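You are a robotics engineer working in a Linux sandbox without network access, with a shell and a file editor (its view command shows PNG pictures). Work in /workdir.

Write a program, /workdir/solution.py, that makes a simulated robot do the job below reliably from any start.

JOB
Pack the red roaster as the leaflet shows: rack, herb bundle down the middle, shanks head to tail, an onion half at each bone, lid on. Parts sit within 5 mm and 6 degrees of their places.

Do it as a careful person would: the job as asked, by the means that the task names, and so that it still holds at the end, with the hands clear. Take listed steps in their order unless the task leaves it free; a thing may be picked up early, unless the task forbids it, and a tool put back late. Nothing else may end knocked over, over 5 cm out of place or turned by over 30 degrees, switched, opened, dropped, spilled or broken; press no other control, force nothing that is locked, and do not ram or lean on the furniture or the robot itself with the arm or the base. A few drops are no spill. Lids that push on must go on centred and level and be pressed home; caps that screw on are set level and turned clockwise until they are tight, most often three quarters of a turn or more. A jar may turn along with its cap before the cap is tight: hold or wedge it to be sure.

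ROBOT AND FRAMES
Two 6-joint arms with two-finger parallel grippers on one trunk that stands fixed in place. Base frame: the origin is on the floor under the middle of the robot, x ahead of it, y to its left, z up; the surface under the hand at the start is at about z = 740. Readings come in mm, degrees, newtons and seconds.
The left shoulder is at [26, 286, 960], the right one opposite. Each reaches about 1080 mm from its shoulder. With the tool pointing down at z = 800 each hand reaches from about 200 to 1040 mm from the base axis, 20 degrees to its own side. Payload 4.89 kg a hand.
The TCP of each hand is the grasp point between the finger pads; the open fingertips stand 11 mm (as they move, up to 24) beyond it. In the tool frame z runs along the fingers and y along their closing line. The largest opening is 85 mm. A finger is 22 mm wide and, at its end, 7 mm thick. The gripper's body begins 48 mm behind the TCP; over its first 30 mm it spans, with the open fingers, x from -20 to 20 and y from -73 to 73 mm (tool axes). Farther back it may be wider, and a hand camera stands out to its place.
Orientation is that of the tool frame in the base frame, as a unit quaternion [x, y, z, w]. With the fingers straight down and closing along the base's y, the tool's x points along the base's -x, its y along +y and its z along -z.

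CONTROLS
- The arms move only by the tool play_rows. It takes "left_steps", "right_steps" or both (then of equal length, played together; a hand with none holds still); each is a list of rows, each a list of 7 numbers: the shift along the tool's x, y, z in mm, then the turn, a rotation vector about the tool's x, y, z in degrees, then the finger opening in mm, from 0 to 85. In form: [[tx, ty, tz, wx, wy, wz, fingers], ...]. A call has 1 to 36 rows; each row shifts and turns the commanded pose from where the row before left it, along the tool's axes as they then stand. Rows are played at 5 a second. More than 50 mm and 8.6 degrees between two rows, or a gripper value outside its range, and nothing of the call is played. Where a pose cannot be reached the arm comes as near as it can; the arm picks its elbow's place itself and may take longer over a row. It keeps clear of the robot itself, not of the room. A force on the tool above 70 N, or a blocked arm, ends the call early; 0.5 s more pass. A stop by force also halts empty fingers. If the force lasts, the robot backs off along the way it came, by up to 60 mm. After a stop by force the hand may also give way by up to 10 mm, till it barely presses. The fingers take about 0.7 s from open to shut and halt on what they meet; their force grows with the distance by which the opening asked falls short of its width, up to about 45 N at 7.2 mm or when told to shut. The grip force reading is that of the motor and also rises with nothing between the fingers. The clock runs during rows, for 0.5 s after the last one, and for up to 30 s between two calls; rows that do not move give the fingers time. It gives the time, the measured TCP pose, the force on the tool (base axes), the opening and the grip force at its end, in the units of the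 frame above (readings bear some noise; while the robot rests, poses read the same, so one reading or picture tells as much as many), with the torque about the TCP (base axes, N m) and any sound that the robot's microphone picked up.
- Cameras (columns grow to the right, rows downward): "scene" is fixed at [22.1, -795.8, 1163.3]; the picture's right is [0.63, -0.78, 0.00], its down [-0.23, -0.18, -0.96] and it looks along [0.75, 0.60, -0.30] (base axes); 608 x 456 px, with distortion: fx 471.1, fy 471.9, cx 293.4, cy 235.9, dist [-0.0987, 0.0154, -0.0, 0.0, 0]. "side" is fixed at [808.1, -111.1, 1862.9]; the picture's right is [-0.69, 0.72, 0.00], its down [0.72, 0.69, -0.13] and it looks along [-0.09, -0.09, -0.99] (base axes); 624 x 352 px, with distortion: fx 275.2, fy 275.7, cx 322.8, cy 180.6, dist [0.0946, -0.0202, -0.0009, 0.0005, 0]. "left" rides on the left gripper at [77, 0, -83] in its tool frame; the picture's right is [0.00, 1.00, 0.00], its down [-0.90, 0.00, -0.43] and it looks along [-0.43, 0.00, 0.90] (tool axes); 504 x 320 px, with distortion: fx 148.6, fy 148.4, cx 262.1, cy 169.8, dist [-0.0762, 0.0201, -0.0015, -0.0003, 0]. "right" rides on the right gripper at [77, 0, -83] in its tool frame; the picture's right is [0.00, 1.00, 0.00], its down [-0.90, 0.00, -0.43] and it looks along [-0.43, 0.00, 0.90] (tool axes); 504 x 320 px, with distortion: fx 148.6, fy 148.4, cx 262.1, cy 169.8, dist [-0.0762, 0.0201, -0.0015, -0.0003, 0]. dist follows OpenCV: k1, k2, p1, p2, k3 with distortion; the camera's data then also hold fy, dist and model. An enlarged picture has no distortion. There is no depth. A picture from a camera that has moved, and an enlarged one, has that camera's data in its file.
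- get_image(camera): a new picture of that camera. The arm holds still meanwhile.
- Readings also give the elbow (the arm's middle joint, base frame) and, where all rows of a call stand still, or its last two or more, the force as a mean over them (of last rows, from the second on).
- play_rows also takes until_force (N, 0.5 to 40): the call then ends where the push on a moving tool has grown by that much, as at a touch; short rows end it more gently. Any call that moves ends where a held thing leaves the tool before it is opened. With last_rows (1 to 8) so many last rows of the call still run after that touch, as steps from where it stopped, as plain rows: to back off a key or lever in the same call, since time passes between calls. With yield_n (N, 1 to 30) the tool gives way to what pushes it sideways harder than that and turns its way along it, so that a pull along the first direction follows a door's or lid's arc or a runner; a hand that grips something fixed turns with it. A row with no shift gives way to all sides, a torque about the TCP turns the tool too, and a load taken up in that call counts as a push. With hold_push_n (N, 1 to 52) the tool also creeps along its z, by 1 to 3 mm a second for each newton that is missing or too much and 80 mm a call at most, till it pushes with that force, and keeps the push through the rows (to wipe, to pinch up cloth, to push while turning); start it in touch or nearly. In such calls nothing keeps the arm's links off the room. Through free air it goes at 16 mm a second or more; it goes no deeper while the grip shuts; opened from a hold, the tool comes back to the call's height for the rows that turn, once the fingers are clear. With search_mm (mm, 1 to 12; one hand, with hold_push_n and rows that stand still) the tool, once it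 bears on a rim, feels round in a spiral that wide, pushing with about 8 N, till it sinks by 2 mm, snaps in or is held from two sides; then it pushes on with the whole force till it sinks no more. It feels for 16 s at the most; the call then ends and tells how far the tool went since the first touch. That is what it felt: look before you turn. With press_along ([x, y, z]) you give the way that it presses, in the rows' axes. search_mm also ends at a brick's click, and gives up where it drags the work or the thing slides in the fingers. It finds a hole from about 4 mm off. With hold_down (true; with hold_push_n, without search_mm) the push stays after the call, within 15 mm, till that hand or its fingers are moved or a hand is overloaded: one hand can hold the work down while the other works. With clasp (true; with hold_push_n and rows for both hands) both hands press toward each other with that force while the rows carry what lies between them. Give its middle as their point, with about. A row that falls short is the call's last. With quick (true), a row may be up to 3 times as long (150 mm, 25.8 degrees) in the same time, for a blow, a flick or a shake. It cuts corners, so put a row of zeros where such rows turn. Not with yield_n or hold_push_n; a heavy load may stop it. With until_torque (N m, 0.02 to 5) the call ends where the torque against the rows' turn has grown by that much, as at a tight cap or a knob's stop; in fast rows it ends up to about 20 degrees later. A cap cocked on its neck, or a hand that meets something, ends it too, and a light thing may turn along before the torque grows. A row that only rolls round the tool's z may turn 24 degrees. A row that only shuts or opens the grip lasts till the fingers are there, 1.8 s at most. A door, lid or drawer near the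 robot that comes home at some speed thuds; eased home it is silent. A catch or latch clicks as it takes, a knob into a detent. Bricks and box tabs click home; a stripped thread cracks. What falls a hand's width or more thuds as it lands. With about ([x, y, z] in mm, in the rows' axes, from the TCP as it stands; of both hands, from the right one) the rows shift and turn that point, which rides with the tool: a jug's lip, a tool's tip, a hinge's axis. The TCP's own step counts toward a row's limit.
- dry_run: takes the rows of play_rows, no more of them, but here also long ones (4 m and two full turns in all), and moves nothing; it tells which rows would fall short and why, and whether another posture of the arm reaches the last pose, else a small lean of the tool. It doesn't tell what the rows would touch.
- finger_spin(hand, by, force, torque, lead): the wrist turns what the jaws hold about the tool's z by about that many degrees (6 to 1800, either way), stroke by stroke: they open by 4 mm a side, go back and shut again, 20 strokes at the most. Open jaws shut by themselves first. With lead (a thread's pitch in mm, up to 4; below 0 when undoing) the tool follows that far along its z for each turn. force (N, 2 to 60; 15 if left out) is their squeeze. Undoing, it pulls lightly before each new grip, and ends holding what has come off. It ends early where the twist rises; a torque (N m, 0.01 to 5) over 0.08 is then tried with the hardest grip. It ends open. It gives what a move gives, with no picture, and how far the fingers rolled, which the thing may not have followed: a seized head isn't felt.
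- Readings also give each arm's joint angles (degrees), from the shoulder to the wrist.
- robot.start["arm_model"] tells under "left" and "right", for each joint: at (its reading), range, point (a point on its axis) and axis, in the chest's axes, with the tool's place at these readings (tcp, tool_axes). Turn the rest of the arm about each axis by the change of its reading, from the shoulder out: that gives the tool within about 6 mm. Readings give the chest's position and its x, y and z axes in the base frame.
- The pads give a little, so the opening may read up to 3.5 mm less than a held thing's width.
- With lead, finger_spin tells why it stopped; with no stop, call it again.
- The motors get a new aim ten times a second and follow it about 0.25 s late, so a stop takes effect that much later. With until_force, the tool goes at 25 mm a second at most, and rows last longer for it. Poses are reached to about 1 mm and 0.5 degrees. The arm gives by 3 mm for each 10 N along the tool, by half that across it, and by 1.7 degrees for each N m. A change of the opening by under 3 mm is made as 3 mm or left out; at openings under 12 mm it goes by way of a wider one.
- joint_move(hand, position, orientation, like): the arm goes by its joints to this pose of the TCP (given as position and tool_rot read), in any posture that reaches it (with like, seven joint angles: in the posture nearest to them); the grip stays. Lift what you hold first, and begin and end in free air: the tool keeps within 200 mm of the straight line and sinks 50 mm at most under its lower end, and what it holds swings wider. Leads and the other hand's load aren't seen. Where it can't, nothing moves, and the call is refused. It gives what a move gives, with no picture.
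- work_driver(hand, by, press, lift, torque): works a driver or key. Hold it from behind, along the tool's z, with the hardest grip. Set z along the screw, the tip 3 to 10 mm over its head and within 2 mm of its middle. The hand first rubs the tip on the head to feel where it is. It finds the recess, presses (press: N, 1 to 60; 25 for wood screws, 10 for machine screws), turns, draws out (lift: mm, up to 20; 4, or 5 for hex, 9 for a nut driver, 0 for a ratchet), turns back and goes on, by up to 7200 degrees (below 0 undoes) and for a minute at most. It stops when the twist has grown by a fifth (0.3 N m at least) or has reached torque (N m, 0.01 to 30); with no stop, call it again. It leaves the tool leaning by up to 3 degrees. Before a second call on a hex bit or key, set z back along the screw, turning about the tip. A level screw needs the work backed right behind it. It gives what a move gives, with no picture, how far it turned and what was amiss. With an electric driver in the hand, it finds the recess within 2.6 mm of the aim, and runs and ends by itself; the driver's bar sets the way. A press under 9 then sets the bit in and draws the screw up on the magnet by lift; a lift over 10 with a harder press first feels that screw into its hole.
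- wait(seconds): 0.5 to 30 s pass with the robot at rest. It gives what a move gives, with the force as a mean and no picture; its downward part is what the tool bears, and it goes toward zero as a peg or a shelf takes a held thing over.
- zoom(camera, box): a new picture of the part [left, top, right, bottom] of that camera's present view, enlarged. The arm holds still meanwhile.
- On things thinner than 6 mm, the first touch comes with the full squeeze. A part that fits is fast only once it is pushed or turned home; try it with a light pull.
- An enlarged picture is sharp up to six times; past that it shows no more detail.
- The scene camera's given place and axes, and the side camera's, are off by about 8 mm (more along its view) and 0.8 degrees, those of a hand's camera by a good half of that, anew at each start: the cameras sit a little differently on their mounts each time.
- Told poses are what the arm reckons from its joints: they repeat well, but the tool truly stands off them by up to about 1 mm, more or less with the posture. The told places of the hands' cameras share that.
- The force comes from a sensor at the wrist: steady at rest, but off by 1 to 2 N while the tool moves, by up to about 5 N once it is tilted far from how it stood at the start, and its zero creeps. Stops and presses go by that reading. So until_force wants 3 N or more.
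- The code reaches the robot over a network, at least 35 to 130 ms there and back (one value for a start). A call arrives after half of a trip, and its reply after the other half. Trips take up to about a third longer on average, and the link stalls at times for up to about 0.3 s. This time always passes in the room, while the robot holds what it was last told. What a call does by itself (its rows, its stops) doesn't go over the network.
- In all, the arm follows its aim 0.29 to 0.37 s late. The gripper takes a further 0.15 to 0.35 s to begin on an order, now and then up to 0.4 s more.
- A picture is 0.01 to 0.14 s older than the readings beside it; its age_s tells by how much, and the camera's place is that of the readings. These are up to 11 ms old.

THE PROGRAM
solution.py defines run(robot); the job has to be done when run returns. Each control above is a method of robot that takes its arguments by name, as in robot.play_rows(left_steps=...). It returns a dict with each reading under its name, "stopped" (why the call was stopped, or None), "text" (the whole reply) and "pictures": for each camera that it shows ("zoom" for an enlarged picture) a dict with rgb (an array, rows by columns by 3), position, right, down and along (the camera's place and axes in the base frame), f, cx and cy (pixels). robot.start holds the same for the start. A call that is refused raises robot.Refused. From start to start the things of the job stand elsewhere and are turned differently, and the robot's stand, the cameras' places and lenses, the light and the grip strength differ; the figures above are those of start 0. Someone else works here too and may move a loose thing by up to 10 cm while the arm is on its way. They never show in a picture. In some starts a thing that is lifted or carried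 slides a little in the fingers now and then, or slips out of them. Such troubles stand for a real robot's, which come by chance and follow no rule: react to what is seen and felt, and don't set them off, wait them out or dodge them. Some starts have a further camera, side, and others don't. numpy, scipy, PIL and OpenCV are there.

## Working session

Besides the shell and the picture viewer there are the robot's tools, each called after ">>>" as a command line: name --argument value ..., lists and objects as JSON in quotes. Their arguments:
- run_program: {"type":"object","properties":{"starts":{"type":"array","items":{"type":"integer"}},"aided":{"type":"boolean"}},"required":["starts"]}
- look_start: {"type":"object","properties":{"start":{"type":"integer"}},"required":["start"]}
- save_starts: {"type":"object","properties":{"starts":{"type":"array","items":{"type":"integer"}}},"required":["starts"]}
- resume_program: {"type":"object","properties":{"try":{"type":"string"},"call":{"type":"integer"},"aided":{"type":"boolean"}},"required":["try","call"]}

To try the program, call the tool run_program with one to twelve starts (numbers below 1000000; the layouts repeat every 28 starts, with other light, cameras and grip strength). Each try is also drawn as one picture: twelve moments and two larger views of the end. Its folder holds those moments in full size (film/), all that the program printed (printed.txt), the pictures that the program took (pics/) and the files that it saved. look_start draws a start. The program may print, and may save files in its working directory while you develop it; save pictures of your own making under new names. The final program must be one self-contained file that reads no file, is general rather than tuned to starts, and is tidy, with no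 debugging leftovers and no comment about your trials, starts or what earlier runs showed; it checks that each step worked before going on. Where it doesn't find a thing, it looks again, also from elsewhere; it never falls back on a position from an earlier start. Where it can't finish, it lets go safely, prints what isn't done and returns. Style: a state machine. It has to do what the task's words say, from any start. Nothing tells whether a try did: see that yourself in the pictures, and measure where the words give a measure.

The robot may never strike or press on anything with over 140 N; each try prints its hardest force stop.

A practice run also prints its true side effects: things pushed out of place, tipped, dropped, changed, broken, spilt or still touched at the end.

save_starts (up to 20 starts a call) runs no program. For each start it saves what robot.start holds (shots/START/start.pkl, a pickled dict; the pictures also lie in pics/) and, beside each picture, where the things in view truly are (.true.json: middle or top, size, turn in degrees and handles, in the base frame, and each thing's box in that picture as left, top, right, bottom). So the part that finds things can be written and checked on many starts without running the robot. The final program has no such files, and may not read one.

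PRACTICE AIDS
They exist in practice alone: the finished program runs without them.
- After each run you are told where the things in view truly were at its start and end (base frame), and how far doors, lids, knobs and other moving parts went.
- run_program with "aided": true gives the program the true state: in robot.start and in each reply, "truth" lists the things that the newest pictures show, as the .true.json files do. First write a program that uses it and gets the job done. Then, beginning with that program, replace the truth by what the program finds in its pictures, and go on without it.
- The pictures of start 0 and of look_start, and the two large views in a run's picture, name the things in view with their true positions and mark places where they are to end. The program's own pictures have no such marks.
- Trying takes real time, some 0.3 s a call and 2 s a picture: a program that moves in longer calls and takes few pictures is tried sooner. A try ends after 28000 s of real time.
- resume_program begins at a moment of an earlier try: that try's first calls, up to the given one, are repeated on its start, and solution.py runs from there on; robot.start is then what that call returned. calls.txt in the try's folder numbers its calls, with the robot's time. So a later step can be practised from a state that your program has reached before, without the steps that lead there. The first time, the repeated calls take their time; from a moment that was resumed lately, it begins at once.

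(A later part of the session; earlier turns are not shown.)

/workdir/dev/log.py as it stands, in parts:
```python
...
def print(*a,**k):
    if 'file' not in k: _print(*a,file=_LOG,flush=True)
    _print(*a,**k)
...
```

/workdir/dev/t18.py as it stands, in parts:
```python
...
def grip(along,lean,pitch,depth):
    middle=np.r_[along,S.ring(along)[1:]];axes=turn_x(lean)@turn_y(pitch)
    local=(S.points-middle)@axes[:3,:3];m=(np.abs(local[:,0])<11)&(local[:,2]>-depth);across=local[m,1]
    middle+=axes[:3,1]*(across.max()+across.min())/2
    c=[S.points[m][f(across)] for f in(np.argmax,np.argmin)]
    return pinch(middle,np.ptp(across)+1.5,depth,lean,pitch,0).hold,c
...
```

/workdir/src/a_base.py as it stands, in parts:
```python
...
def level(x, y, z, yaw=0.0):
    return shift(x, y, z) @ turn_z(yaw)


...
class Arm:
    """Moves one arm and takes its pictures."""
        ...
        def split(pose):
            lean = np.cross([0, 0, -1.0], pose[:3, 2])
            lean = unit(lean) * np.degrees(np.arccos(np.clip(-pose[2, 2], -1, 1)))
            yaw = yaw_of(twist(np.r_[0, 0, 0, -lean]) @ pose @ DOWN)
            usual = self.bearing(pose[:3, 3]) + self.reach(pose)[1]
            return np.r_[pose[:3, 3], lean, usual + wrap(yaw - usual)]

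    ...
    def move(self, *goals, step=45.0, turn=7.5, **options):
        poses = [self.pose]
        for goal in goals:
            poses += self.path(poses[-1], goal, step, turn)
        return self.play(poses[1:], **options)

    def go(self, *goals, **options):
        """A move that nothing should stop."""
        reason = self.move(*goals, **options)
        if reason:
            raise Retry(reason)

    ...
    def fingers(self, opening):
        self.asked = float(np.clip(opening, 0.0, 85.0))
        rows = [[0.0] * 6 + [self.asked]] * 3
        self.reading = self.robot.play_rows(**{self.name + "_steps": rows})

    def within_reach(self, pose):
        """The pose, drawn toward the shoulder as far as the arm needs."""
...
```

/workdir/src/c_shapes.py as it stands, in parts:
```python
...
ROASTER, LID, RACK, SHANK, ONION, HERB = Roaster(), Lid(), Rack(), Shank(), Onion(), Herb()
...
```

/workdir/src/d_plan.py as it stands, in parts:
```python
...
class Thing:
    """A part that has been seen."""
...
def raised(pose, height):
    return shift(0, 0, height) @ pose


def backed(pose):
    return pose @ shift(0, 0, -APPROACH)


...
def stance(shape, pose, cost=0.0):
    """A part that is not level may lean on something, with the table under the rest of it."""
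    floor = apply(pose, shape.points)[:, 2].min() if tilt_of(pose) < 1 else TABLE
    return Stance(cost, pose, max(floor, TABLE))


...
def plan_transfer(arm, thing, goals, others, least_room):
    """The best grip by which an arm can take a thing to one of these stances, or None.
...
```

```bash
cd /workdir; cat > dev/g4.py <<'E'
import json,glob,numpy as np,collections
cnt=collections.Counter()
for d in sorted(glob.glob('runs/019_*')):
    R=[json.loads(l) for l in open(d+'/grip.txt')]
    print('==',d,len(R),collections.Counter(r[0] for r in R if r[0][0]=='S'))
    shown=0;W=None
    for i,r in enumerate(R):
        if r[0][0]=='S':
            e=R[i+1] if i+1<len(R) and R[i+1][0]=='again' else r
            an=(W is not None and e[4]<W-1.3) or max(r[5],e[5])>13 and r[4]<r[2]+3.2
            if an and shown<5:
                shown+=1;print('  i',i,'Wprev',W,'|',' ; '.join('%s n%d ask %.1f %.1f>%.1f f%.0f dt%.1f%s'%(x[0],x[1],x[2],x[3],x[4],x[5],x[6],'!' if x[7] else '') for x in R[i-1:i+2]))
            W=e[4]
E
python3 dev/g4.py; cat dev/t18.out
```

```text
== runs/019_start1 129 Counter({'S1': 7, 'S3': 7, 'S2': 7})
  i 29 Wprev 19.1 | o n0 ask 31.8 15.6>31.9 f0 dt1.7 ; S3 n5 ask 14.8 31.9>15.6 f1 dt2.1 ; again n1 ask 14.8 15.6>15.6 f1 dt0.9
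== runs/019_start10 524 Counter({'S2': 27, 'S3': 22, 'S1': 21})
  i 36 Wprev 20.4 | o n0 ask 17.4 20.7>18.0 f0 dt1.4 ; S1 n5 ask 14.4 18.0>16.5 f7 dt1.7 ; again n1 ask 14.4 16.5>16.5 f7 dt1.0
  i 97 Wprev 17.1 | o n0 ask 31.5 15.3>31.5 f0 dt1.8 ; S3 n1 ask 14.5 31.5>15.3 f2 dt1.4 ; again n1 ask 14.5 15.3>15.3 f2 dt0.9
  i 512 Wprev 15.3 | o n0 ask 31.5 15.3>32.1 f0 dt1.7 ; S3 n5 ask 14.5 32.1>14.7 f19 dt2.2! ; again n1 ask 14.5 14.7>15.3 f2 dt1.0
== runs/019_start11 544 Counter({'S3': 34, 'S2': 33, 'S1': 32})
  i 58 Wprev 28.3 | o n0 ask 20.0 22.9>19.9 f0 dt1.3 ; S1 n4 ask 17.0 19.9>19.1 f4 dt1.6 ; again n1 ask 17.0 19.1>19.1 f5 dt0.9
  i 86 Wprev 21.6 | o n0 ask 22.6 19.5>22.5 f0 dt1.4 ; S2 n0 ask 18.9 22.5>19.5 f2 dt1.3 ; o n0 ask 22.6 19.5>22.5 f0 dt1.3
  i 167 Wprev 18.5 | o n0 ask 34.7 18.5>34.9 f0 dt1.7 ; S3 n5 ask 17.7 34.9>17.6 f22 dt2.6! ; again n1 ask 17.7 17.6>17.6 f21 dt1.0
  i 212 Wprev 18.1 | o n0 ask 34.3 18.1>34.9 f0 dt1.9 ; S3 n0 ask 17.3 34.9>17.6 f23 dt2.6! ; o n0 ask 21.2 17.6>20.8 f0 dt1.3
  i 214 Wprev 17.6 | o n0 ask 21.2 17.6>20.8 f0 dt1.3 ; S2 n2 ask 17.5 20.8>17.2 f24 dt1.3 ; again n1 ask 17.5 17.2>19.9 f1 dt0.9!
== runs/019_start3 294 Counter({'S1': 22, 'S2': 10, 'S3': 9})
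  i 26 Wprev 22.1 | o n0 ask 33.0 16.8>33.3 f0 dt1.7 ; S3 n3 ask 16.0 33.3>18.2 f0 dt2.6! ; again n1 ask 16.0 18.2>15.2 f0 dt1.5
  i 146 Wprev 14.9 | o n0 ask 14.4 18.2>14.5 f0 dt1.3 ; S1 n3 ask 11.4 14.5>13.5 f10 dt1.7 ; again n1 ask 11.4 13.5>13.5 f10 dt0.9
== runs/019_start30 523 Counter({'S3': 25, 'S2': 21, 'S1': 19})
  i 51 Wprev 22.8 | o n0 ask 33.0 16.8>33.2 f0 dt1.8 ; S3 n3 ask 16.0 33.2>16.8 f2 dt2.4! ; again n1 ask 16.0 16.8>16.4 f2 dt1.0
  i 206 Wprev 22.0 | o n0 ask 15.3 18.0>15.2 f0 dt1.4 ; S1 n5 ask 12.3 15.2>14.0 f6 dt1.8 ; again n1 ask 12.3 14.0>14.0 f6 dt1.0
== runs/019_start64 61 Counter({'S2': 4, 'S3': 1})
  i 33 Wprev 20.4 | o n0 ask 16.8 13.7>17.2 f0 dt2.0 ; S2 n0 ask 13.1 17.2>13.9 f2 dt1.6 ; o n0 ask 30.1 13.9>29.5 f0 dt2.0
== runs/019_start7 558 Counter({'S2': 26, 'S3': 26, 'S1': 26})
  i 249 Wprev 25.5 | o n0 ask 18.1 22.1>17.9 f0 dt1.8 ; S1 n3 ask 15.1 17.9>17.2 f4 dt1.3 ; again n1 ask 15.1 17.2>17.2 f5 dt0.9
  i 403 Wprev 23.2 | o n0 ask 18.1 22.1>17.9 f0 dt1.2 ; S1 n0 ask 15.1 17.9>17.2 f4 dt1.3 ; o n0 ask 21.4 17.2>21.6 f0 dt1.7
== runs/019_start9 563 Counter({'S3': 41, 'S1': 39, 'S2': 36})
  i 123 Wprev 20.0 | o n0 ask 19.5 16.4>20.0 f0 dt1.3 ; S2 n3 ask 15.8 20.0>16.9 f1 dt1.6 ; again n1 ask 15.8 16.9>16.9 f1 dt0.9
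  i 486 Wprev 16.1 | o n0 ask 17.0 20.3>17.2 f0 dt1.3 ; S1 n2 ask 14.0 17.2>15.6 f14 dt1.3 ; again n1 ask 14.0 15.6>16.1 f6 dt1.5
com -16.28813624456395
-38 4 -1.6 (np.float64(27.5), -6, [-1.2, -1.6, 10.8, 12.0], [-29.0, 22.0, 10.0], [-29.0, -21.0, -17.0])
-38 8 -2.1 (np.float64(7.5), 30, [-2.1, -1.8, 10.6, 12.0], [-25.0, 26.0, 2.0], [-25.0, -25.0, -4.0])
-35 4 -1.3 (np.float64(22.5), 24, [-1.3, -1.2, 4.9, 11.1], [-23.0, 24.0, 9.0], [-23.0, -24.0, -11.0])
-35 8 -2.1 (np.float64(5.0), 30, [-2.1, -2.0, 8.8, 12.0], [-23.0, 27.0, 0.0], [-23.0, -25.0, -4.0])
-32 4 -0.1 (np.float64(25.0), 18, [-0.1, -0.1, 2.7, 9.1], [-23.0, 25.0, 7.0], [-23.0, -22.0, -16.0])
-32 8 -2.0 (np.float64(12.5), 30, [-2.0, -0.8, 4.4, 12.0], [-23.0, 26.0, 2.0], [-23.0, -24.0, -9.0])
-29 4 0.0 (np.float64(25.0), 12, [0.0, 1.5, 2.1, 9.6], [-23.0, 25.0, 7.0], [-23.0, -22.0, -16.0])
-29 8 -2.2 (np.float64(22.5), 0, [-2.2, -1.9, 2.8, 12.0], [-23.0, 25.0, 7.0], [-23.0, -23.0, -13.0])
-26 4 0.7 (np.float64(27.5), 0, [0.7, 1.0, 0.7, 9.8], [-23.0, 24.0, 9.0], [-23.0, -22.0, -16.0])
-26 8 -2.0 (np.float64(17.5), 18, [-2.0, 4.2, 0.6, 12.0], [-23.0, 26.0, 5.0], [-23.0, -24.0, -11.0])
-23 4 -1.1 (np.float64(25.0), -6, [-0.4, -0.4, -1.1, 12.0], [-23.0, 25.0, 7.0], [-23.0, -22.0, -16.0])
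-23 8 -1.9 (np.float64(12.5), 18, [-1.9, 5.7, -1.1, 12.0], [-23.0, 26.0, 2.0], [-23.0, -24.0, -9.0])
-20 4 -2.0 (np.float64(20.0), -24, [-1.7, -2.0, -2.0, 12.0], [-23.0, 26.0, 5.0], [-23.0, -23.0, -13.0])
-20 8 -2.1 (np.float64(5.0), -18, [-2.1, -0.3, -0.3, 12.0], [-23.0, 27.0, -2.0], [-23.0, -25.0, -7.0])
-17 4 -2.0 (np.float64(12.5), -12, [-2.0, -0.1, -1.4, 12.0], [-23.0, 26.0, 2.0], [-23.0, -24.0, -9.0])
-17 8 -2.2 (np.float64(0.0), -30, [-2.2, -1.4, 2.3, 12.0], [-23.0, 27.0, -5.0], [-23.0, -25.0, -4.0])
-14 4 -2.0 (np.float64(5.0), 18, [-2.0, 12.0, -1.6, 12.0], [-23.0, 27.0, 0.0], [-23.0, -25.0, -4.0])
-14 8 -2.1 (np.float64(10.0), -30, [-2.1, -0.3, -1.4, 12.0], [-23.0, 27.0, 0.0], [-23.0, -24.0, -9.0])
-11 4 -1.8 (np.float64(12.5), 6, [-1.8, 12.0, -1.8, 12.0], [-21.0, 26.0, 2.0], [-21.0, -24.0, -9.0])
-11 8 -2.1 (np.float64(10.0), -24, [-2.1, 0.8, -2.0, 12.0], [-23.0, 26.0, 2.0], [-23.0, -25.0, -7.0])
-8 4 -1.2 (np.float64(12.5), 0, [-1.2, 12.0, -0.9, 12.0], [-18.0, 26.0, 2.0], [-18.0, -24.0, -9.0])
-8 8 -2.1 (np.float64(5.0), 18, [-2.1, 12.0, -2.0, 12.0], [-18.0, 26.0, 0.0], [-18.0, -24.0, -6.0])
-5 4 -0.5 (np.float64(12.5), 0, [-0.5, 12.0, -0.2, 12.0], [-14.0, 25.0, 2.0], [-14.0, -23.0, -8.0])
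-5 8 -2.1 (np.float64(5.0), 6, [-2.1, 12.0, -1.0, 12.0], [-16.0, 26.0, -5.0], [-16.0, -23.0, -8.0])
-2 4 -0.0 (np.float64(12.5), 0, [-0.0, 12.0, -0.0, 12.0], [-12.0, 25.0, 2.0], [-12.0, -22.0, -8.0])
-2 8 -1.9 (np.float64(7.5), 12, [-1.9, 12.0, -1.7, 12.0], [-12.0, 25.0, 0.0], [-12.0, -23.0, -6.0])
1 4 0.7 (np.float64(12.5), 0, [1.2, 12.0, 0.7, 12.0], [-8.0, 24.0, 4.0], [-8.0, -21.0, -8.0])
1 8 -1.0 (np.float64(7.5), 0, [-1.0, 12.0, 0.3, 12.0], [-8.0, 24.0, 2.0], [-8.0, -21.0, -6.0])
4 4 1.0 (np.float64(12.5), 0, [1.6, 12.0, 1.0, 12.0], [-6.0, 23.0, 4.0], [-6.0, -20.0, -7.0])
4 8 -0.7 (np.float64(7.5), 6, [-0.7, 12.0, -0.1, 12.0], [-6.0, 24.0, 2.0], [-6.0, -20.0, -5.0])
7 4 1.7 (np.float64(12.5), 0, [3.0, 12.0, 1.7, 12.0], [-3.0, 22.0, 4.0], [-3.0, -18.0, -9.0])
7 8 -0.3 (np.float64(5.0), 6, [-0.3, 12.0, 1.7, 12.0], [-4.0, 23.0, -6.0], [-4.0, -19.0, -9.0])
10 4 1.9 (np.float64(12.5), 0, [3.3, 12.0, 1.9, 12.0], [-1.0, 21.0, 4.0], [-1.0, -18.0, -8.0])
10 8 -0.6 (np.float64(12.5), 0, [-0.6, 12.0, -0.5, 12.0], [-1.0, 21.0, 4.0], [-1.0, -18.0, -8.0])
13 4 2.7 (np.float64(12.5), 0, [3.0, 12.0, 2.7, 12.0], [3.0, 19.0, 3.0], [3.0, -17.0, -8.0])
13 8 0.2 (np.float64(12.5), 0, [0.2, 12.0, 0.5, 12.0], [3.0, 19.0, 3.0], [3.0, -17.0, -8.0])
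16 4 2.8 (np.float64(12.5), 0, [3.1, 12.0, 2.8, 12.0], [5.0, 19.0, 3.0], [5.0, -16.0, -8.0])
16 8 0.8 (np.float64(12.5), 0, [0.9, 12.0, 0.8, 12.0], [5.0, 19.0, 3.0], [5.0, -16.0, -8.0])
```

```bash
cd /workdir; cat > dev/g5.py <<'E'
import json,sys
d,a,b=sys.argv[1],int(sys.argv[2]),int(sys.argv[3])
R=[json.loads(l) for l in open('runs/019_start%s/grip.txt'%d)]
print(d,' ; '.join('%s%s %.1f: %.1f>%.1f f%.0f dt%.1f%s'%(x[0][:2],x[1] or '',x[2],x[3],x[4],x[5],x[6],'!' if x[7] else '') for x in R[a:b]));print()
E
python3 dev/g5.py 64 0 36; python3 dev/g5.py 1 0 31;python3 dev/g5.py 3 0 28; python3 dev/g5.py 10 0 38; python3 dev/g5.py 30 20 54; python3 dev/g5.py 9 95 125; python3 dev/g5.py 11 160 220
```

```text
64 o 26.0: 34.4>26.4 f0 dt1.8 ; f 21.5: 26.4>21.6 f0 dt1.8 ; o 25.0: 21.6>25.6 f0 dt1.3 ; f 20.5: 25.6>20.8 f0 dt1.8 ; o 24.0: 20.8>23.6 f0 dt1.4 ; f 19.5: 23.6>20.4 f2 dt1.8 ; o 23.5: 20.4>24.0 f0 dt1.3 ; S25 19.8: 24.0>20.4 f1 dt2.2 ; ag1 19.8: 20.4>20.4 f1 dt1.0 ; o 23.5: 20.4>23.2 f0 dt1.3 ; S23 19.8: 23.2>20.4 f1 dt1.4 ; ag1 19.8: 20.4>20.4 f0 dt1.0 ; o 26.0: 20.4>26.4 f0 dt1.5 ; f 21.5: 26.4>21.1 f0 dt1.6 ; o 25.0: 21.1>25.2 f0 dt1.4 ; f 20.5: 25.2>20.4 f0 dt1.6 ; o 24.0: 20.4>24.4 f0 dt1.3 ; f 19.5: 24.4>20.4 f2 dt1.8 ; o 23.0: 20.4>22.8 f0 dt1.4 ; f 18.5: 22.8>20.8 f0 dt1.9! ; o 22.0: 20.8>21.6 f0 dt2.0 ; f 17.5: 21.6>17.6 f0 dt1.6 ; o 21.0: 17.6>20.4 f0 dt1.4 ; f 16.5: 20.4>16.3 f0 dt1.7 ; o 20.0: 16.3>19.6 f0 dt1.4 ; f 15.5: 19.6>16.1 f1 dt1.6 ; o 19.0: 16.1>18.8 f0 dt1.4 ; f 14.5: 18.8>23.2 f1 dt2.1! ; o 18.0: 23.2>18.0 f0 dt1.3 ; f 13.5: 18.0>13.9 f2 dt1.8 ; o 17.0: 13.9>16.3 f0 dt1.4 ; f 12.5: 16.3>13.7 f4 dt1.8 ; o 16.8: 13.7>17.2 f0 dt2.0 ; S2 13.1: 17.2>13.9 f2 dt1.6 ; o 30.1: 13.9>29.5 f0 dt2.0 ; S32 13.1: 29.5>13.9 f3 dt1.5

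1 o 26.0: 34.1>26.0 f0 dt1.7 ; f 21.5: 26.0>22.0 f0 dt1.7 ; o 25.0: 22.0>24.9 f0 dt1.3 ; f 20.5: 24.9>20.9 f0 dt1.7 ; o 24.0: 20.9>24.0 f0 dt1.3 ; f 19.5: 24.0>20.5 f1 dt1.7 ; o 23.0: 20.5>23.1 f0 dt1.3 ; f 18.5: 23.1>19.6 f4 dt1.7 ; o 23.8: 19.6>24.0 f0 dt1.7 ; o 20.5: 24.0>20.5 f1 dt1.3 ; S14 17.5: 20.5>18.5 f11 dt2.6 ; ag1 17.5: 18.5>19.1 f0 dt1.2! ; o 26.0: 19.1>26.0 f0 dt1.7 ; f 21.5: 26.0>21.1 f0 dt1.5 ; o 25.0: 21.1>25.3 f0 dt1.3 ; f 20.5: 25.3>20.0 f0 dt1.5 ; o 24.0: 20.0>24.0 f0 dt2.0 ; f 19.5: 24.0>19.1 f0 dt1.5 ; o 23.0: 19.1>23.1 f0 dt1.5 ; f 18.5: 23.1>18.0 f0 dt1.7 ; o 22.0: 18.0>22.0 f0 dt1.3 ; f 17.5: 22.0>17.2 f0 dt1.5 ; o 21.0: 17.2>21.1 f0 dt1.3 ; f 16.5: 21.1>16.1 f0 dt1.5 ; o 20.0: 16.1>20.0 f0 dt1.3 ; f 15.5: 20.0>15.6 f1 dt1.5 ; o 19.0: 15.6>19.1 f0 dt1.4 ; f 14.5: 19.1>15.6 f3 dt1.5 ; o 31.8: 15.6>31.9 f0 dt1.7 ; S35 14.8: 31.9>15.6 f1 dt2.1 ; ag1 14.8: 15.6>15.6 f1 dt0.9

3 o 26.0: 34.0>26.1 f0 dt1.7 ; f 21.5: 26.1>22.1 f0 dt1.5 ; o 25.0: 22.1>24.8 f0 dt1.3 ; f 20.5: 24.8>20.8 f0 dt1.7 ; o 24.0: 20.8>24.1 f0 dt1.3 ; f 19.5: 24.1>20.5 f1 dt1.5 ; o 23.0: 20.5>23.1 f0 dt1.3 ; f 18.5: 23.1>20.1 f4 dt1.5 ; o 24.3: 20.1>24.4 f0 dt1.7 ; o 21.0: 24.4>21.1 f0 dt1.3 ; S1 18.0: 21.1>22.1 f0 dt2.3! ; o 26.0: 22.1>26.1 f0 dt1.7 ; f 21.5: 26.1>22.1 f0 dt1.5 ; o 25.0: 22.1>25.1 f0 dt1.3 ; f 20.5: 25.1>20.1 f0 dt1.7 ; o 24.0: 20.1>24.1 f0 dt1.5 ; f 19.5: 24.1>18.8 f0 dt1.7 ; o 23.0: 18.8>23.1 f0 dt1.5 ; f 18.5: 23.1>18.8 f0 dt1.7 ; o 22.0: 18.8>22.1 f0 dt1.3 ; f 17.5: 22.1>18.2 f0 dt1.7 ; o 21.0: 18.2>21.1 f0 dt1.3 ; f 16.5: 21.1>16.8 f2 dt1.9 ; o 20.0: 16.8>19.5 f0 dt1.3 ; f 15.5: 19.5>16.8 f4 dt1.5 ; o 33.0: 16.8>33.3 f0 dt1.7 ; S33 16.0: 33.3>18.2 f0 dt2.6! ; ag1 16.0: 18.2>15.2 f0 dt1.5

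10 o 26.0: 34.5>26.4 f0 dt1.8 ; f 21.5: 26.4>21.6 f0 dt1.7 ; o 25.0: 21.6>25.5 f0 dt1.4 ; f 20.5: 25.5>20.7 f0 dt1.7 ; o 24.0: 20.7>23.7 f0 dt1.4 ; f 19.5: 23.7>20.4 f1 dt1.7 ; o 23.0: 20.4>23.1 f0 dt1.5 ; f 18.5: 23.1>20.1 f3 dt1.6 ; o 23.2: 20.1>23.7 f0 dt1.4 ; S2 19.5: 23.7>20.4 f2 dt1.4 ; o 24.6: 20.4>25.2 f0 dt1.7 ; o 21.3: 25.2>20.7 f0 dt1.4 ; S14 18.3: 20.7>20.1 f4 dt1.6 ; ag1 18.3: 20.1>20.1 f4 dt0.9 ; o 23.2: 20.1>23.1 f0 dt1.4 ; S24 19.5: 23.1>20.4 f2 dt1.6 ; ag1 19.5: 20.4>20.4 f1 dt1.0 ; o 23.5: 20.4>24.0 f0 dt1.3 ; S25 19.8: 24.0>20.4 f1 dt2.2 ; ag1 19.8: 20.4>20.4 f1 dt1.0 ; o 26.0: 20.4>26.4 f0 dt1.7 ; f 21.5: 26.4>21.3 f0 dt1.6 ; o 25.0: 21.3>25.2 f0 dt1.4 ; f 20.5: 25.2>20.4 f0 dt1.5 ; o 24.0: 20.4>24.3 f0 dt1.4 ; f 19.5: 24.3>20.4 f2 dt1.8 ; o 23.0: 20.4>23.1 f0 dt1.3 ; f 18.5: 23.1>27.6 f0 dt2.2! ; o 22.0: 27.6>22.5 f0 dt1.4 ; f 17.5: 22.5>17.1 f0 dt1.8 ; o 21.0: 17.1>21.3 f0 dt1.3 ; f 16.5: 21.3>17.1 f1 dt1.6 ; o 20.0: 17.1>20.1 f0 dt1.4 ; f 15.5: 20.1>16.5 f4 dt2.0 ; o 20.7: 16.5>20.7 f0 dt1.5 ; o 17.4: 20.7>18.0 f0 dt1.4 ; S15 14.4: 18.0>16.5 f7 dt1.7 ; ag1 14.4: 16.5>16.5 f7 dt1.0

30 ag1 19.4: 23.2>19.2 f0 dt1.0 ; o 26.0: 19.2>26.4 f0 dt1.7 ; f 21.5: 26.4>21.2 f0 dt1.8 ; o 25.0: 21.2>25.2 f0 dt1.4 ; f 20.5: 25.2>20.4 f0 dt1.8 ; o 24.0: 20.4>24.4 f0 dt1.3 ; f 19.5: 24.4>19.2 f0 dt1.8 ; o 23.0: 19.2>23.2 f0 dt1.4 ; f 18.5: 23.2>18.4 f0 dt1.8 ; o 22.0: 18.4>22.4 f0 dt1.4 ; f 17.5: 22.4>18.0 f2 dt1.8 ; o 21.0: 18.0>20.8 f0 dt1.4 ; f 16.5: 20.8>23.2 f2 dt2.0! ; o 26.3: 23.2>26.0 f0 dt1.8 ; S24 22.6: 26.0>22.8 f0 dt1.6 ; ag1 22.6: 22.8>22.8 f0 dt1.0 ; o 26.0: 22.8>26.0 f0 dt1.3 ; f 21.5: 26.0>22.0 f0 dt1.8 ; o 25.0: 22.0>24.8 f0 dt1.4 ; f 20.5: 24.8>20.8 f0 dt1.8 ; o 24.0: 20.8>24.0 f0 dt1.4 ; f 19.5: 24.0>20.0 f0 dt1.8 ; o 23.0: 20.0>22.8 f0 dt1.3 ; f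 18.5: 22.8>18.8 f0 dt1.6 ; o 22.0: 18.8>22.0 f0 dt1.4 ; f 17.5: 22.0>18.0 f0 dt1.6 ; o 21.0: 18.0>20.8 f0 dt1.4 ; f 16.5: 20.8>17.2 f0 dt1.5 ; o 20.0: 17.2>20.0 f0 dt1.4 ; f 15.5: 20.0>16.8 f4 dt1.8 ; o 33.0: 16.8>33.2 f0 dt1.8 ; S33 16.0: 33.2>16.8 f2 dt2.4! ; ag1 16.0: 16.8>16.4 f2 dt1.0 ; o 32.6: 16.4>32.4 f0 dt1.8

9 f 21.5: 26.0>22.1 f0 dt1.7 ; o 25.0: 22.1>24.7 f0 dt1.3 ; f 20.5: 24.7>20.8 f0 dt1.5 ; o 24.0: 20.8>23.9 f0 dt1.2 ; f 19.5: 23.9>20.0 f0 dt1.7 ; o 23.0: 20.0>22.9 f0 dt1.3 ; f 18.5: 22.9>18.7 f0 dt1.7 ; o 22.0: 18.7>22.1 f0 dt1.3 ; f 17.5: 22.1>18.5 f0 dt1.7 ; o 21.0: 18.5>21.3 f0 dt1.3 ; f 16.5: 21.3>17.7 f4 dt1.7 ; o 33.9: 17.7>34.1 f0 dt1.7 ; S3 16.9: 34.1>20.0 f0 dt2.0! ; o 26.0: 20.0>26.0 f0 dt1.6 ; f 21.5: 26.0>22.1 f0 dt1.5 ; o 25.0: 22.1>24.7 f0 dt1.3 ; f 20.5: 24.7>20.8 f0 dt1.7 ; o 24.0: 20.8>23.9 f0 dt1.3 ; f 19.5: 23.9>20.0 f0 dt1.7 ; o 23.0: 20.0>22.9 f0 dt1.3 ; f 18.5: 22.9>18.7 f0 dt1.7 ; o 22.0: 18.7>22.1 f0 dt1.3 ; f 17.5: 22.1>17.9 f0 dt1.6 ; o 21.0: 17.9>20.8 f0 dt1.3 ; f 16.5: 20.8>16.9 f0 dt1.7 ; o 20.0: 16.9>20.0 f0 dt1.3 ; f 15.5: 20.0>16.4 f4 dt1.7 ; o 19.5: 16.4>20.0 f0 dt1.3 ; S23 15.8: 20.0>16.9 f1 dt1.6 ; ag1 15.8: 16.9>16.9 f1 dt0.9

11 o 19.8: 23.1>19.1 f0 dt1.3 ; S14 16.8: 19.1>18.5 f4 dt1.5 ; ag1 16.8: 18.5>18.5 f4 dt1.0 ; o 22.7: 18.5>23.1 f0 dt1.7 ; o 19.4: 23.1>19.1 f1 dt1.3 ; S1 16.4: 19.1>18.5 f5 dt1.9 ; o 34.7: 18.5>34.9 f0 dt1.7 ; S35 17.7: 34.9>17.6 f22 dt2.6! ; ag1 17.7: 17.6>17.6 f21 dt1.0 ; o 21.6: 17.6>21.2 f0 dt1.5 ; S24 17.9: 21.2>18.9 f2 dt1.9! ; ag1 17.9: 18.9>18.5 f2 dt0.9 ; o 21.6: 18.5>21.6 f0 dt1.4 ; S2 17.9: 21.6>18.5 f2 dt1.3 ; o 22.7: 18.5>22.5 f0 dt1.5 ; o 19.4: 22.5>19.5 f0 dt1.4 ; S13 16.4: 19.5>18.5 f4 dt1.3 ; ag1 16.4: 18.5>18.5 f4 dt0.9 ; o 21.6: 18.5>22.1 f0 dt1.4 ; S22 17.9: 22.1>18.9 f2 dt1.3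 ; ag1 17.9: 18.9>18.9 f1 dt0.9 ; o 35.1: 18.9>35.7 f0 dt1.7 ; S31 18.1: 35.7>18.9 f0 dt1.4 ; ag1 18.1: 18.9>18.9 f1 dt0.9 ; o 26.0: 18.9>25.6 f0 dt1.5 ; f 21.5: 25.6>21.6 f0 dt1.6 ; o 25.0: 21.6>24.8 f0 dt1.3 ; f 20.5: 24.8>20.8 f0 dt1.5 ; o 24.0: 20.8>23.5 f0 dt1.3 ; f 19.5: 23.5>19.5 f0 dt1.6 ; o 23.0: 19.5>22.9 f0 dt1.3 ; f 18.5: 22.9>18.9 f1 dt1.5 ; o 22.0: 18.9>22.1 f0 dt1.3 ; f 17.5: 22.1>19.1 f0 dt2.1! ; o 21.0: 19.1>21.6 f0 dt1.3 ; f 16.5: 21.6>18.5 f4 dt1.8 ; o 22.7: 18.5>22.9 f0 dt1.5 ; o 19.4: 22.9>19.9 f0 dt1.3 ; S15 16.4: 19.9>18.5 f3 dt1.8 ; ag1 16.4: 18.5>18.5 f2 dt0.9 ; o 22.7: 18.5>23.1 f0 dt1.5 ; o 19.4: 23.1>19.1 f0 dt1.3 ; S15 16.4: 19.1>18.1 f4 dt1.8 ; ag1 16.4: 18.1>18.1 f4 dt0.9 ; o 22.3: 18.1>22.9 f0 dt1.5 ; o 19.0: 22.9>18.9 f0 dt1.4 ; S13 16.0: 18.9>18.1 f5 dt1.5 ; ag1 16.0: 18.1>18.1 f5 dt0.9 ; o 22.3: 18.1>22.9 f0 dt1.7 ; o 19.0: 22.9>18.9 f0 dt1.4 ; S1 16.0: 18.9>18.1 f4 dt1.5 ; o 34.3: 18.1>34.9 f0 dt1.9 ; S3 17.3: 34.9>17.6 f23 dt2.6! ; o 21.2: 17.6>20.8 f0 dt1.3 ; S22 17.5: 20.8>17.2 f24 dt1.3 ; ag1 17.5: 17.2>19.9 f1 dt0.9! ; o 24.1: 19.9>24.4 f0 dt1.7 ; o 20.8: 24.4>20.4 f0 dt1.3 ; S13 17.8: 20.4>18.5 f2 dt1.5 ; ag1 17.8: 18.5>18.5 f2 dt0.9
```

```bash
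cd /workdir; cat > dev/g6.py <<'E'
import json,glob,numpy as np,collections,sys
H=collections.defaultdict(lambda:[0,0])
for d in sorted(glob.glob('runs/%s_*'%sys.argv[1])):
    R=[json.loads(l) for l in open(d+'/grip.txt')]
    W=20.6;h=collections.defaultdict(lambda:[0,0])
    for i,r in enumerate(R):
        if r[0][0] in 'Sf':
            e=R[i+1] if i+1<len(R) and R[i+1][0]=='again' else r
            an=bool(r[7] or e[7])
            if not an and e[5]>1.4 and e[4]>e[2]+0.4: W=e[4]+e[5]/11
            elif not an and e[5]<1 and e[4]<W-0.7: W=None or e[4]-1;continue
            ov=W-r[2]
            if ov>0:
                for q in(H,h): k=(round(ov*2)/2);q[k][0]+=1;q[k][1]+=an
                H[r[0],'mv%d'%(r[1]>0)][0]+=1;H[r[0],'mv%d'%(r[1]>0)][1]+=an
    print(d[-2:],sorted(h.items()))
print(sorted((k,v) for k,v in H.items() if not isinstance(k,tuple)));print(sorted((k,v) for k,v in H.items() if isinstance(k,tuple)))
E
python3 dev/g6.py 019; grep -h "3 rows.*left the tool" runs/01[256]_*/log.txt | wc -l; python3 - <<'E'
import re,glob
for d in sorted(glob.glob('/workdir/runs/01[56]_*')):
    L=open(d+'/log.txt').read().split('\n');st=''
    for i,l in enumerate(L):
        if l[:1].isupper(): st=l
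        if ' 3 rows' in l and 'left the tool' in l and st.startswith('GRASP'):
            print(d[-2:],st.split()[6],' ; '.join(re.sub(r'-> .* w','w',x.strip())[:48] for x in L[i-1:i+3] if x.startswith('    #')))
E
```

```text
t1 [(0.0, [4, 0]), (0.5, [3, 0]), (1.0, [14, 2]), (1.5, [3, 0]), (2.0, [4, 0]), (2.5, [3, 1])]
10 [(0.0, [5, 0]), (0.5, [12, 0]), (1.0, [54, 1]), (1.5, [5, 1]), (2.0, [25, 1]), (2.5, [5, 1]), (3.0, [1, 0])]
11 [(0.0, [11, 0]), (0.5, [9, 0]), (1.0, [75, 15]), (1.5, [7, 2]), (2.0, [28, 0]), (2.5, [16, 0])]
t3 [(0.0, [2, 0]), (0.5, [6, 0]), (1.0, [23, 3]), (1.5, [4, 0]), (2.0, [6, 0]), (2.5, [16, 1]), (3.0, [1, 0])]
30 [(0.0, [13, 0]), (0.5, [10, 1]), (1.0, [49, 8]), (1.5, [7, 2]), (2.0, [14, 2]), (2.5, [7, 0]), (3.0, [3, 0])]
64 [(0.0, [3, 0]), (0.5, [1, 0]), (1.0, [8, 0]), (1.5, [2, 1]), (2.0, [2, 2]), (3.0, [1, 0])]
t7 [(0.0, [13, 0]), (0.5, [18, 0]), (1.0, [49, 15]), (1.5, [19, 2]), (2.0, [22, 0]), (2.5, [20, 0])]
t9 [(0.0, [7, 1]), (0.5, [19, 0]), (1.0, [62, 4]), (1.5, [14, 5]), (2.0, [14, 0]), (2.5, [23, 0]), (3.0, [5, 0]), (3.5, [1, 0]), (4.0, [1, 0]), (5.5, [1, 0])]
[(0.0, [58, 1]), (0.5, [78, 1]), (1.0, [334, 48]), (1.5, [61, 13]), (2.0, [115, 5]), (2.5, [90, 3]), (3.0, [11, 0]), (3.5, [1, 0]), (4.0, [1, 0]), (5.5, [1, 0])]
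[(('S1', 'mv0'), [28, 1]), (('S1', 'mv1'), [138, 2]), (('S2', 'mv0'), [26, 1]), (('S2', 'mv1'), [136, 10]), (('S3', 'mv0'), [24, 4]), (('S3', 'mv1'), [138, 30]), (('f', 'mv0'), [260, 23])]
16
t0 shank #336 r 3 rows ask 54.4 w 55.2 f 0.0 ; #337 r 3 rows ask 51.4 w 53.2 f 6.3 stopped in r ; #338 r 3 rows ask 54.4 w 55.7 f 0.1 ; #339 r 3 rows ask 50.0 w 52.1 f 8.9
t0 shank #432 r 3 rows ask 54.4 w 54.9 f 0.2 ; #433 r 3 rows ask 51.4 w 57.1 f 1.7 stopped in r ; #434 r 3 rows ask 48.4 w 51.2 f 14.1
30 shank #234 r 24 rows ask 54.1 w 54.4 f 0.0 ; #235 r 3 rows ask 39.1 w 44.4 f 1.5 stopped in r ; #236 r 3 rows ask 36.1 w 39.2 f 14.6
30 shank #306 r 24 rows ask 54.1 w 54.4 f 0.1 ; #307 r 3 rows ask 39.1 w 40.0 f 2.3 stopped in r ; #308 r 3 rows ask 42.3 w 43.2 f 0.0 ; #309 r 3 rows ask 36.6 w 39.2 f 11.3
61 shank #335 r 3 rows ask 54.7 w 55.2 f 0.1 ; #336 r 3 rows ask 51.7 w 53.2 f 4.2 stopped in r ; #337 r 3 rows ask 54.9 w 56.0 f 0.1 ; #338 r 3 rows ask 49.7 w 52.8 f 7.3
61 shank #481 r 24 rows ask 54.1 w 54.4 f 0.1 ; #482 r 3 rows ask 39.1 w 40.4 f 2.4 stopped in r ; #483 r 3 rows ask 42.3 w 43.2 f 0.1 ; #484 r 3 rows ask 36.7 w 39.2 f 9.2
64 herb #97 l 3 rows ask 20.5 w 20.8 f 0.0 ; #98 l 3 rows ask 17.5 w 18.0 f 27.7 stopped in r ; #99 l 8 rows ask 17.5 w 17.6 f 0.0 stopped in ro
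64 herb #131 l 3 rows ask 17.5 w 17.6 f 0.0 ; #132 l 3 rows ask 14.5 w 14.8 f 1.5 stopped in r ; #133 l 3 rows ask 11.5 w 13.7 f 9.4 ; #134 l 3 rows ask 14.7 w 15.6 f 0.2
64 herb #159 r 3 rows ask 14.5 w 14.8 f 0.0 ; #160 r 3 rows ask 11.5 w 11.2 f 0.0 stopped in r
77 shank #474 r 24 rows ask 55.4 w 54.0 f 0.1 ; #475 r 3 rows ask 40.4 w 43.3 f 0.0 stopped in r ; #476 r 3 rows ask 37.4 w 38.9 f 9.5 ; #477 r 3 rows ask 40.6 w 41.6 f 0.1
81 shank #119 r 24 rows ask 54.1 w 54.4 f 0.0 ; #120 r 3 rows ask 39.1 w 42.8 f 1.6 stopped in r ; #121 r 3 rows ask 36.1 w 38.9 f 15.0
81 shank #237 r 3 rows ask 52.5 w 53.3 f 0.1 ; #238 r 3 rows ask 49.5 w 58.0 f 0.3 stopped in r ; #239 r 3 rows ask 46.5 w 48.8 f 12.4
81 shank #354 r 3 rows ask 53.6 w 54.0 f 0.4 ; #355 r 3 rows ask 50.6 w 60.8 f 0.1 stopped in r ; #356 r 3 rows ask 47.6 w 50.8 f 13.8
81 shank #653 r 3 rows ask 54.4 w 54.7 f 0.4 ; #654 r 3 rows ask 51.4 w 52.7 f 4.3 stopped in r ; #655 r 3 rows ask 54.6 w 54.7 f 0.1 ; #656 r 3 rows ask 49.5 w 52.0 f 8.7
81 shank #676 r 25 rows ask 54.1 w 54.4 f 0.2 ; #677 r 3 rows ask 39.1 w 40.3 f 2.3 stopped in r ; #678 r 3 rows ask 42.3 w 42.8 f 0.1 ; #679 r 3 rows ask 36.6 w 39.2 f 13.2
81 shank #700 r 24 rows ask 54.1 w 54.4 f 0.1 ; #701 r 3 rows ask 39.1 w 48.8 f 0.0 stopped in r ; #702 r 3 rows ask 36.1 w 39.2 f 14.0
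```

```bash
cd /workdir; for s in 015_start0 016_start30 016_start61 016_start64 016_start76 016_start77 016_start81; do echo $s; grep -E "calib |mount|fit1 rack" runs/$s/log.txt | cut -c1-170 | head -8; done
cat > dev/x12.py <<'E'

import json
def run(robot):
    out=open('grip.txt','w')
    T=robot.start['truth']
    L,R=Arm(robot,'left'),Arm(robot,'right')
    t=[t for t in T if t['name']=='herb bundle'][0]
    rng=np.random.default_rng(int(abs(T[0]['centre'][0])*10))
    def cmd(ask,tag,n=0):
        L.asked=float(ask);t0=L.reading['clock'];w0=L.opening
        L.fingers(ask)
        print(json.dumps([tag,n,round(ask,2),w0,L.opening,L.squeeze,round(L.reading['clock']-t0,2),(L.reading['stopped'] or '')[:60]]),file=out,flush=True)
    for a in(L,R):
        a.fingers(0);f=a.squeeze;a.fingers(0);print(a.name,'shut',a.opening,f,a.squeeze,end=' ');a.fingers(40)
    p=level(*t['centre'],t['yaw']+90)
    th=Thing(HERB,p)
    plan=plan_transfer(L,th,[stance(HERB,p)],[],0)
    tool=plan.start@plan.grip.entry.tool
    L.asked=34
    L.go(L.within_reach(raised(tool,120)),backed(tool))
    if L.move(tool,step=4,until_force=6): return print('met')
    while L.reading['clock']<520:
        cmd(rng.choice([25,28,35.5]),'o');cmd(rng.choice([14.5,15,15.5]),'S4')
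    cmd(34,'o');L.go(backed(tool))
E
cat src/a_base.py src/b_vision.py src/c_shapes.py src/d_plan.py dev/x12.py > solution.py; python3 -m py_compile solution.py
```

```text
015_start0
   calib 5 miss 0.40 (749.7,-125.3,750.4 y-5.4 p-0.0 r0.0)  ERR(-0.3,-0.3,1.2 y-0.4 t0)
   calib 5 miss 0.21 (751.0,-125.9,750.0 y-5.0 p-0.0 r0.0)  ERR(1.0,-0.9,0.8 y-0.0 t0)
   mount right [-1.27, 2.42, 3.18, 0.26, 0.58, 0.32]
   mount left [-4.63, 0.56, 8.72, -0.05, 0.15, -0.55]
   fit1 rack pic 19 share 1.00 delta [-0.8  1.1  0.8 -0.  -0.   0. ]  ERR(0.3,-0.6,0.8 y-0.5 t0) guess  ERR(-0.4,0.6,0.0 y-0.5 t0)
   fit1 rack pic 20 share 0.96 delta [-1.1  0.6  1.2 -0.  -0.1 -0.1]  ERR(0.2,-1.0,2.7 y-0.7 t0) guess  ERR(-0.9,-0.4,1.5 y-0.5 t0)
016_start30
   calib 5 miss 0.18 (669.0,-90.0,750.2 y0.5 p-0.0 r0.0)  ERR(0.0,0.0,1.0 y-0.5 t0)
   calib 5 miss 0.14 (670.8,-88.2,748.9 y0.7 p-0.0 r0.0)  ERR(1.8,1.8,-0.3 y-0.3 t0)
   mount right [-1.53, 1.29, 2.12, -0.17, -0.25, 0.08]
   mount left [2.08, -1.27, -4.79, -0.12, -0.24, 0.05]
   fit1 rack pic 21 share 1.00 delta [ 0.1 -0.1  0.3 -0.   0.  -0. ]  ERR(-0.2,0.1,0.3 y-0.5 t0) guess  ERR(-0.1,-0.0,0.0 y-0.5 t0)
   fit1 rack pic 22 share 1.00 delta [-0.3  0.   1.3 -0.  -0.  -0.2]  ERR(-0.7,0.2,1.5 y0.2 t0) guess  ERR(-1.0,0.2,0.1 y0.3 t0)
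016_start61
   calib 5 miss 0.18 (724.2,66.1,749.3 y7.3 p-0.0 r0.0)  ERR(0.2,-0.9,0.1 y-0.7 t0)
   calib 5 miss 0.22 (722.9,67.3,748.8 y7.4 p-0.0 r0.0)  ERR(-1.1,0.3,-0.4 y-0.6 t0)
   mount right [-0.2, 2.09, 2.94, -0.35, 0.5, 0.06]
   mount left [-3.14, 2.97, -7.88, 0.17, 0.45, -0.28]
   fit1 rack pic 23 share 1.00 delta [-0.2 -0.4  0.1 -0.  -0.  -0. ]  ERR(0.1,-0.7,0.1 y-0.7 t0) guess  ERR(-0.0,-1.2,0.0 y-0.7 t0)
   fit1 rack pic 30 share 1.00 delta [ 0.2 -0.3  0.1 -0.  -0.   0. ]  ERR(-0.4,-0.3,0.1 y-0.2 t0) guess  ERR(-0.2,-0.6,0.0 y-0.2 t0)
   fit1 rack pic 31 share 1.00 delta [ 0.   0.7 -0.2 -0.  -0.1 -0.1]  ERR(-0.4,-0.4,0.5 y-0.5 t0) guess  ERR(-0.4,0.4,0.7 y-0.3 t0)
016_start64
   calib 5 miss 0.29 (804.3,-65.6,749.1 y-2.2 p-0.0 r0.0)  ERR(-0.7,-0.6,-0.1 y-0.2 t0)
   calib 5 miss 0.11 (803.5,-66.5,749.2 y-2.3 p-0.0 r0.0)  ERR(-1.5,-1.5,0.0 y-0.3 t0)
   mount right [-0.23, 1.2, 5.14, 0.24, 0.36, 0.11]
   mount left [6.86, -0.74, 2.44, -0.07, 0.16, -0.22]
   fit1 rack pic 19 share 1.00 delta [ 0.  -0.2  0.1 -0.  -0.   0. ]  ERR(-0.5,-0.3,0.1 y-0.2 t0) guess  ERR(-0.5,-0.5,0.0 y-0.2 t0)
   fit1 rack pic 20 share 1.00 delta [-0.2  0.2 -0.2 -0.1 -0.3 -0.3]  ERR(-0.6,-0.3,0.1 y-0.3 t0) guess  ERR(-0.8,-0.1,0.3 y-0.1 t0)
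016_start76
   calib 5 miss 0.26 (885.1,25.5,750.0 y-0.1 p-0.0 r0.0)  ERR(0.1,0.5,0.8 y-0.1 t0)
   calib 5 miss 0.31 (885.7,24.1,748.6 y-0.2 p-0.0 r0.0)  ERR(0.7,-0.9,-0.6 y-0.2 t0)
   mount right [4.6, 0.74, -9.41, 0.18, -0.47, -0.05]
   mount left [0.82, 0.37, -1.8, 0.27, -0.31, 0.14]
   fit1 rack pic 19 share 0.66 delta [-0.1 -0.3  0.1  0.  -0.   0. ]  ERR(0.2,0.6,0.1 y-0.1 t0) guess  ERR(0.3,0.8,0.0 y-0.1 t0)
   fit1 rack pic 20 share 0.00 delta [ 0. -0. -0. -0. -0.  0.]  ERR(0.4,-0.1,37.1 y-0.4 t11) guess  ERR(0.4,-0.1,37.1 y-0.4 t11)
016_start77
   calib 5 miss 0.17 (759.7,66.9,749.5 y2.2 p-0.0 r0.0)  ERR(-0.3,-0.1,0.3 y0.2 t0)
   calib 5 miss 0.14 (759.5,68.3,749.2 y2.3 p-0.0 r0.0)  ERR(-0.5,1.3,0.0 y0.3 t0)
   mount right [-0.34, 1.43, 6.97, -0.17, -0.36, -0.18]
   mount left [0.18, -3.46, 1.37, -0.33, -0.36, 0.18]
   fit1 rack pic 27 share 0.29 delta [ 3.3  5.5  0.  -0.   0.  -0.4]  ERR(87.8,20.6,0.0 y-0.2 t0) guess  ERR(84.7,15.0,0.0 y0.2 t0)
   fit1 rack pic 38 share 1.00 delta [-0.2 -0.1  0.3  0.  -0.  -0. ]  ERR(-0.1,0.1,0.3 y-0.2 t0) guess  ERR(-0.2,-0.0,0.0 y-0.2 t0)
   fit1 rack pic 39 share 1.00 delta [-0.1 -0.1  0.6 -0.  -0.3 -0.1]  ERR(-0.3,-0.5,0.6 y-0.2 t0) guess  ERR(-0.5,-0.6,0.0 y-0.0 t0)
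016_start81
   calib 5 miss 0.31 (831.4,62.1,749.3 y-0.8 p-0.0 r0.0)  ERR(0.4,2.1,0.1 y-0.8 t0)
   calib 5 miss 0.16 (830.1,59.1,749.5 y-0.2 p-0.0 r0.0)  ERR(-0.9,-0.9,0.3 y-0.2 t0)
   mount right [3.96, -0.54, 5.85, -0.35, -0.04, 0.27]
   mount left [0.62, 1.26, 0.75, 0.34, 0.32, -0.21]
   fit1 rack pic 19 share 0.76 delta [-0.4 -0.5 -0.   0.   0.  -0. ]  ERR(0.7,1.7,-0.0 y-0.8 t0) guess  ERR(1.1,2.2,0.0 y-0.8 t0)
   fit1 rack pic 20 share 0.53 delta [-0.6  0.3  0.1 -0.  -0.1 -0.7]  ERR(1.3,1.2,0.9 y-1.0 t0) guess  ERR(2.0,0.9,0.8 y-0.3 t0)
```

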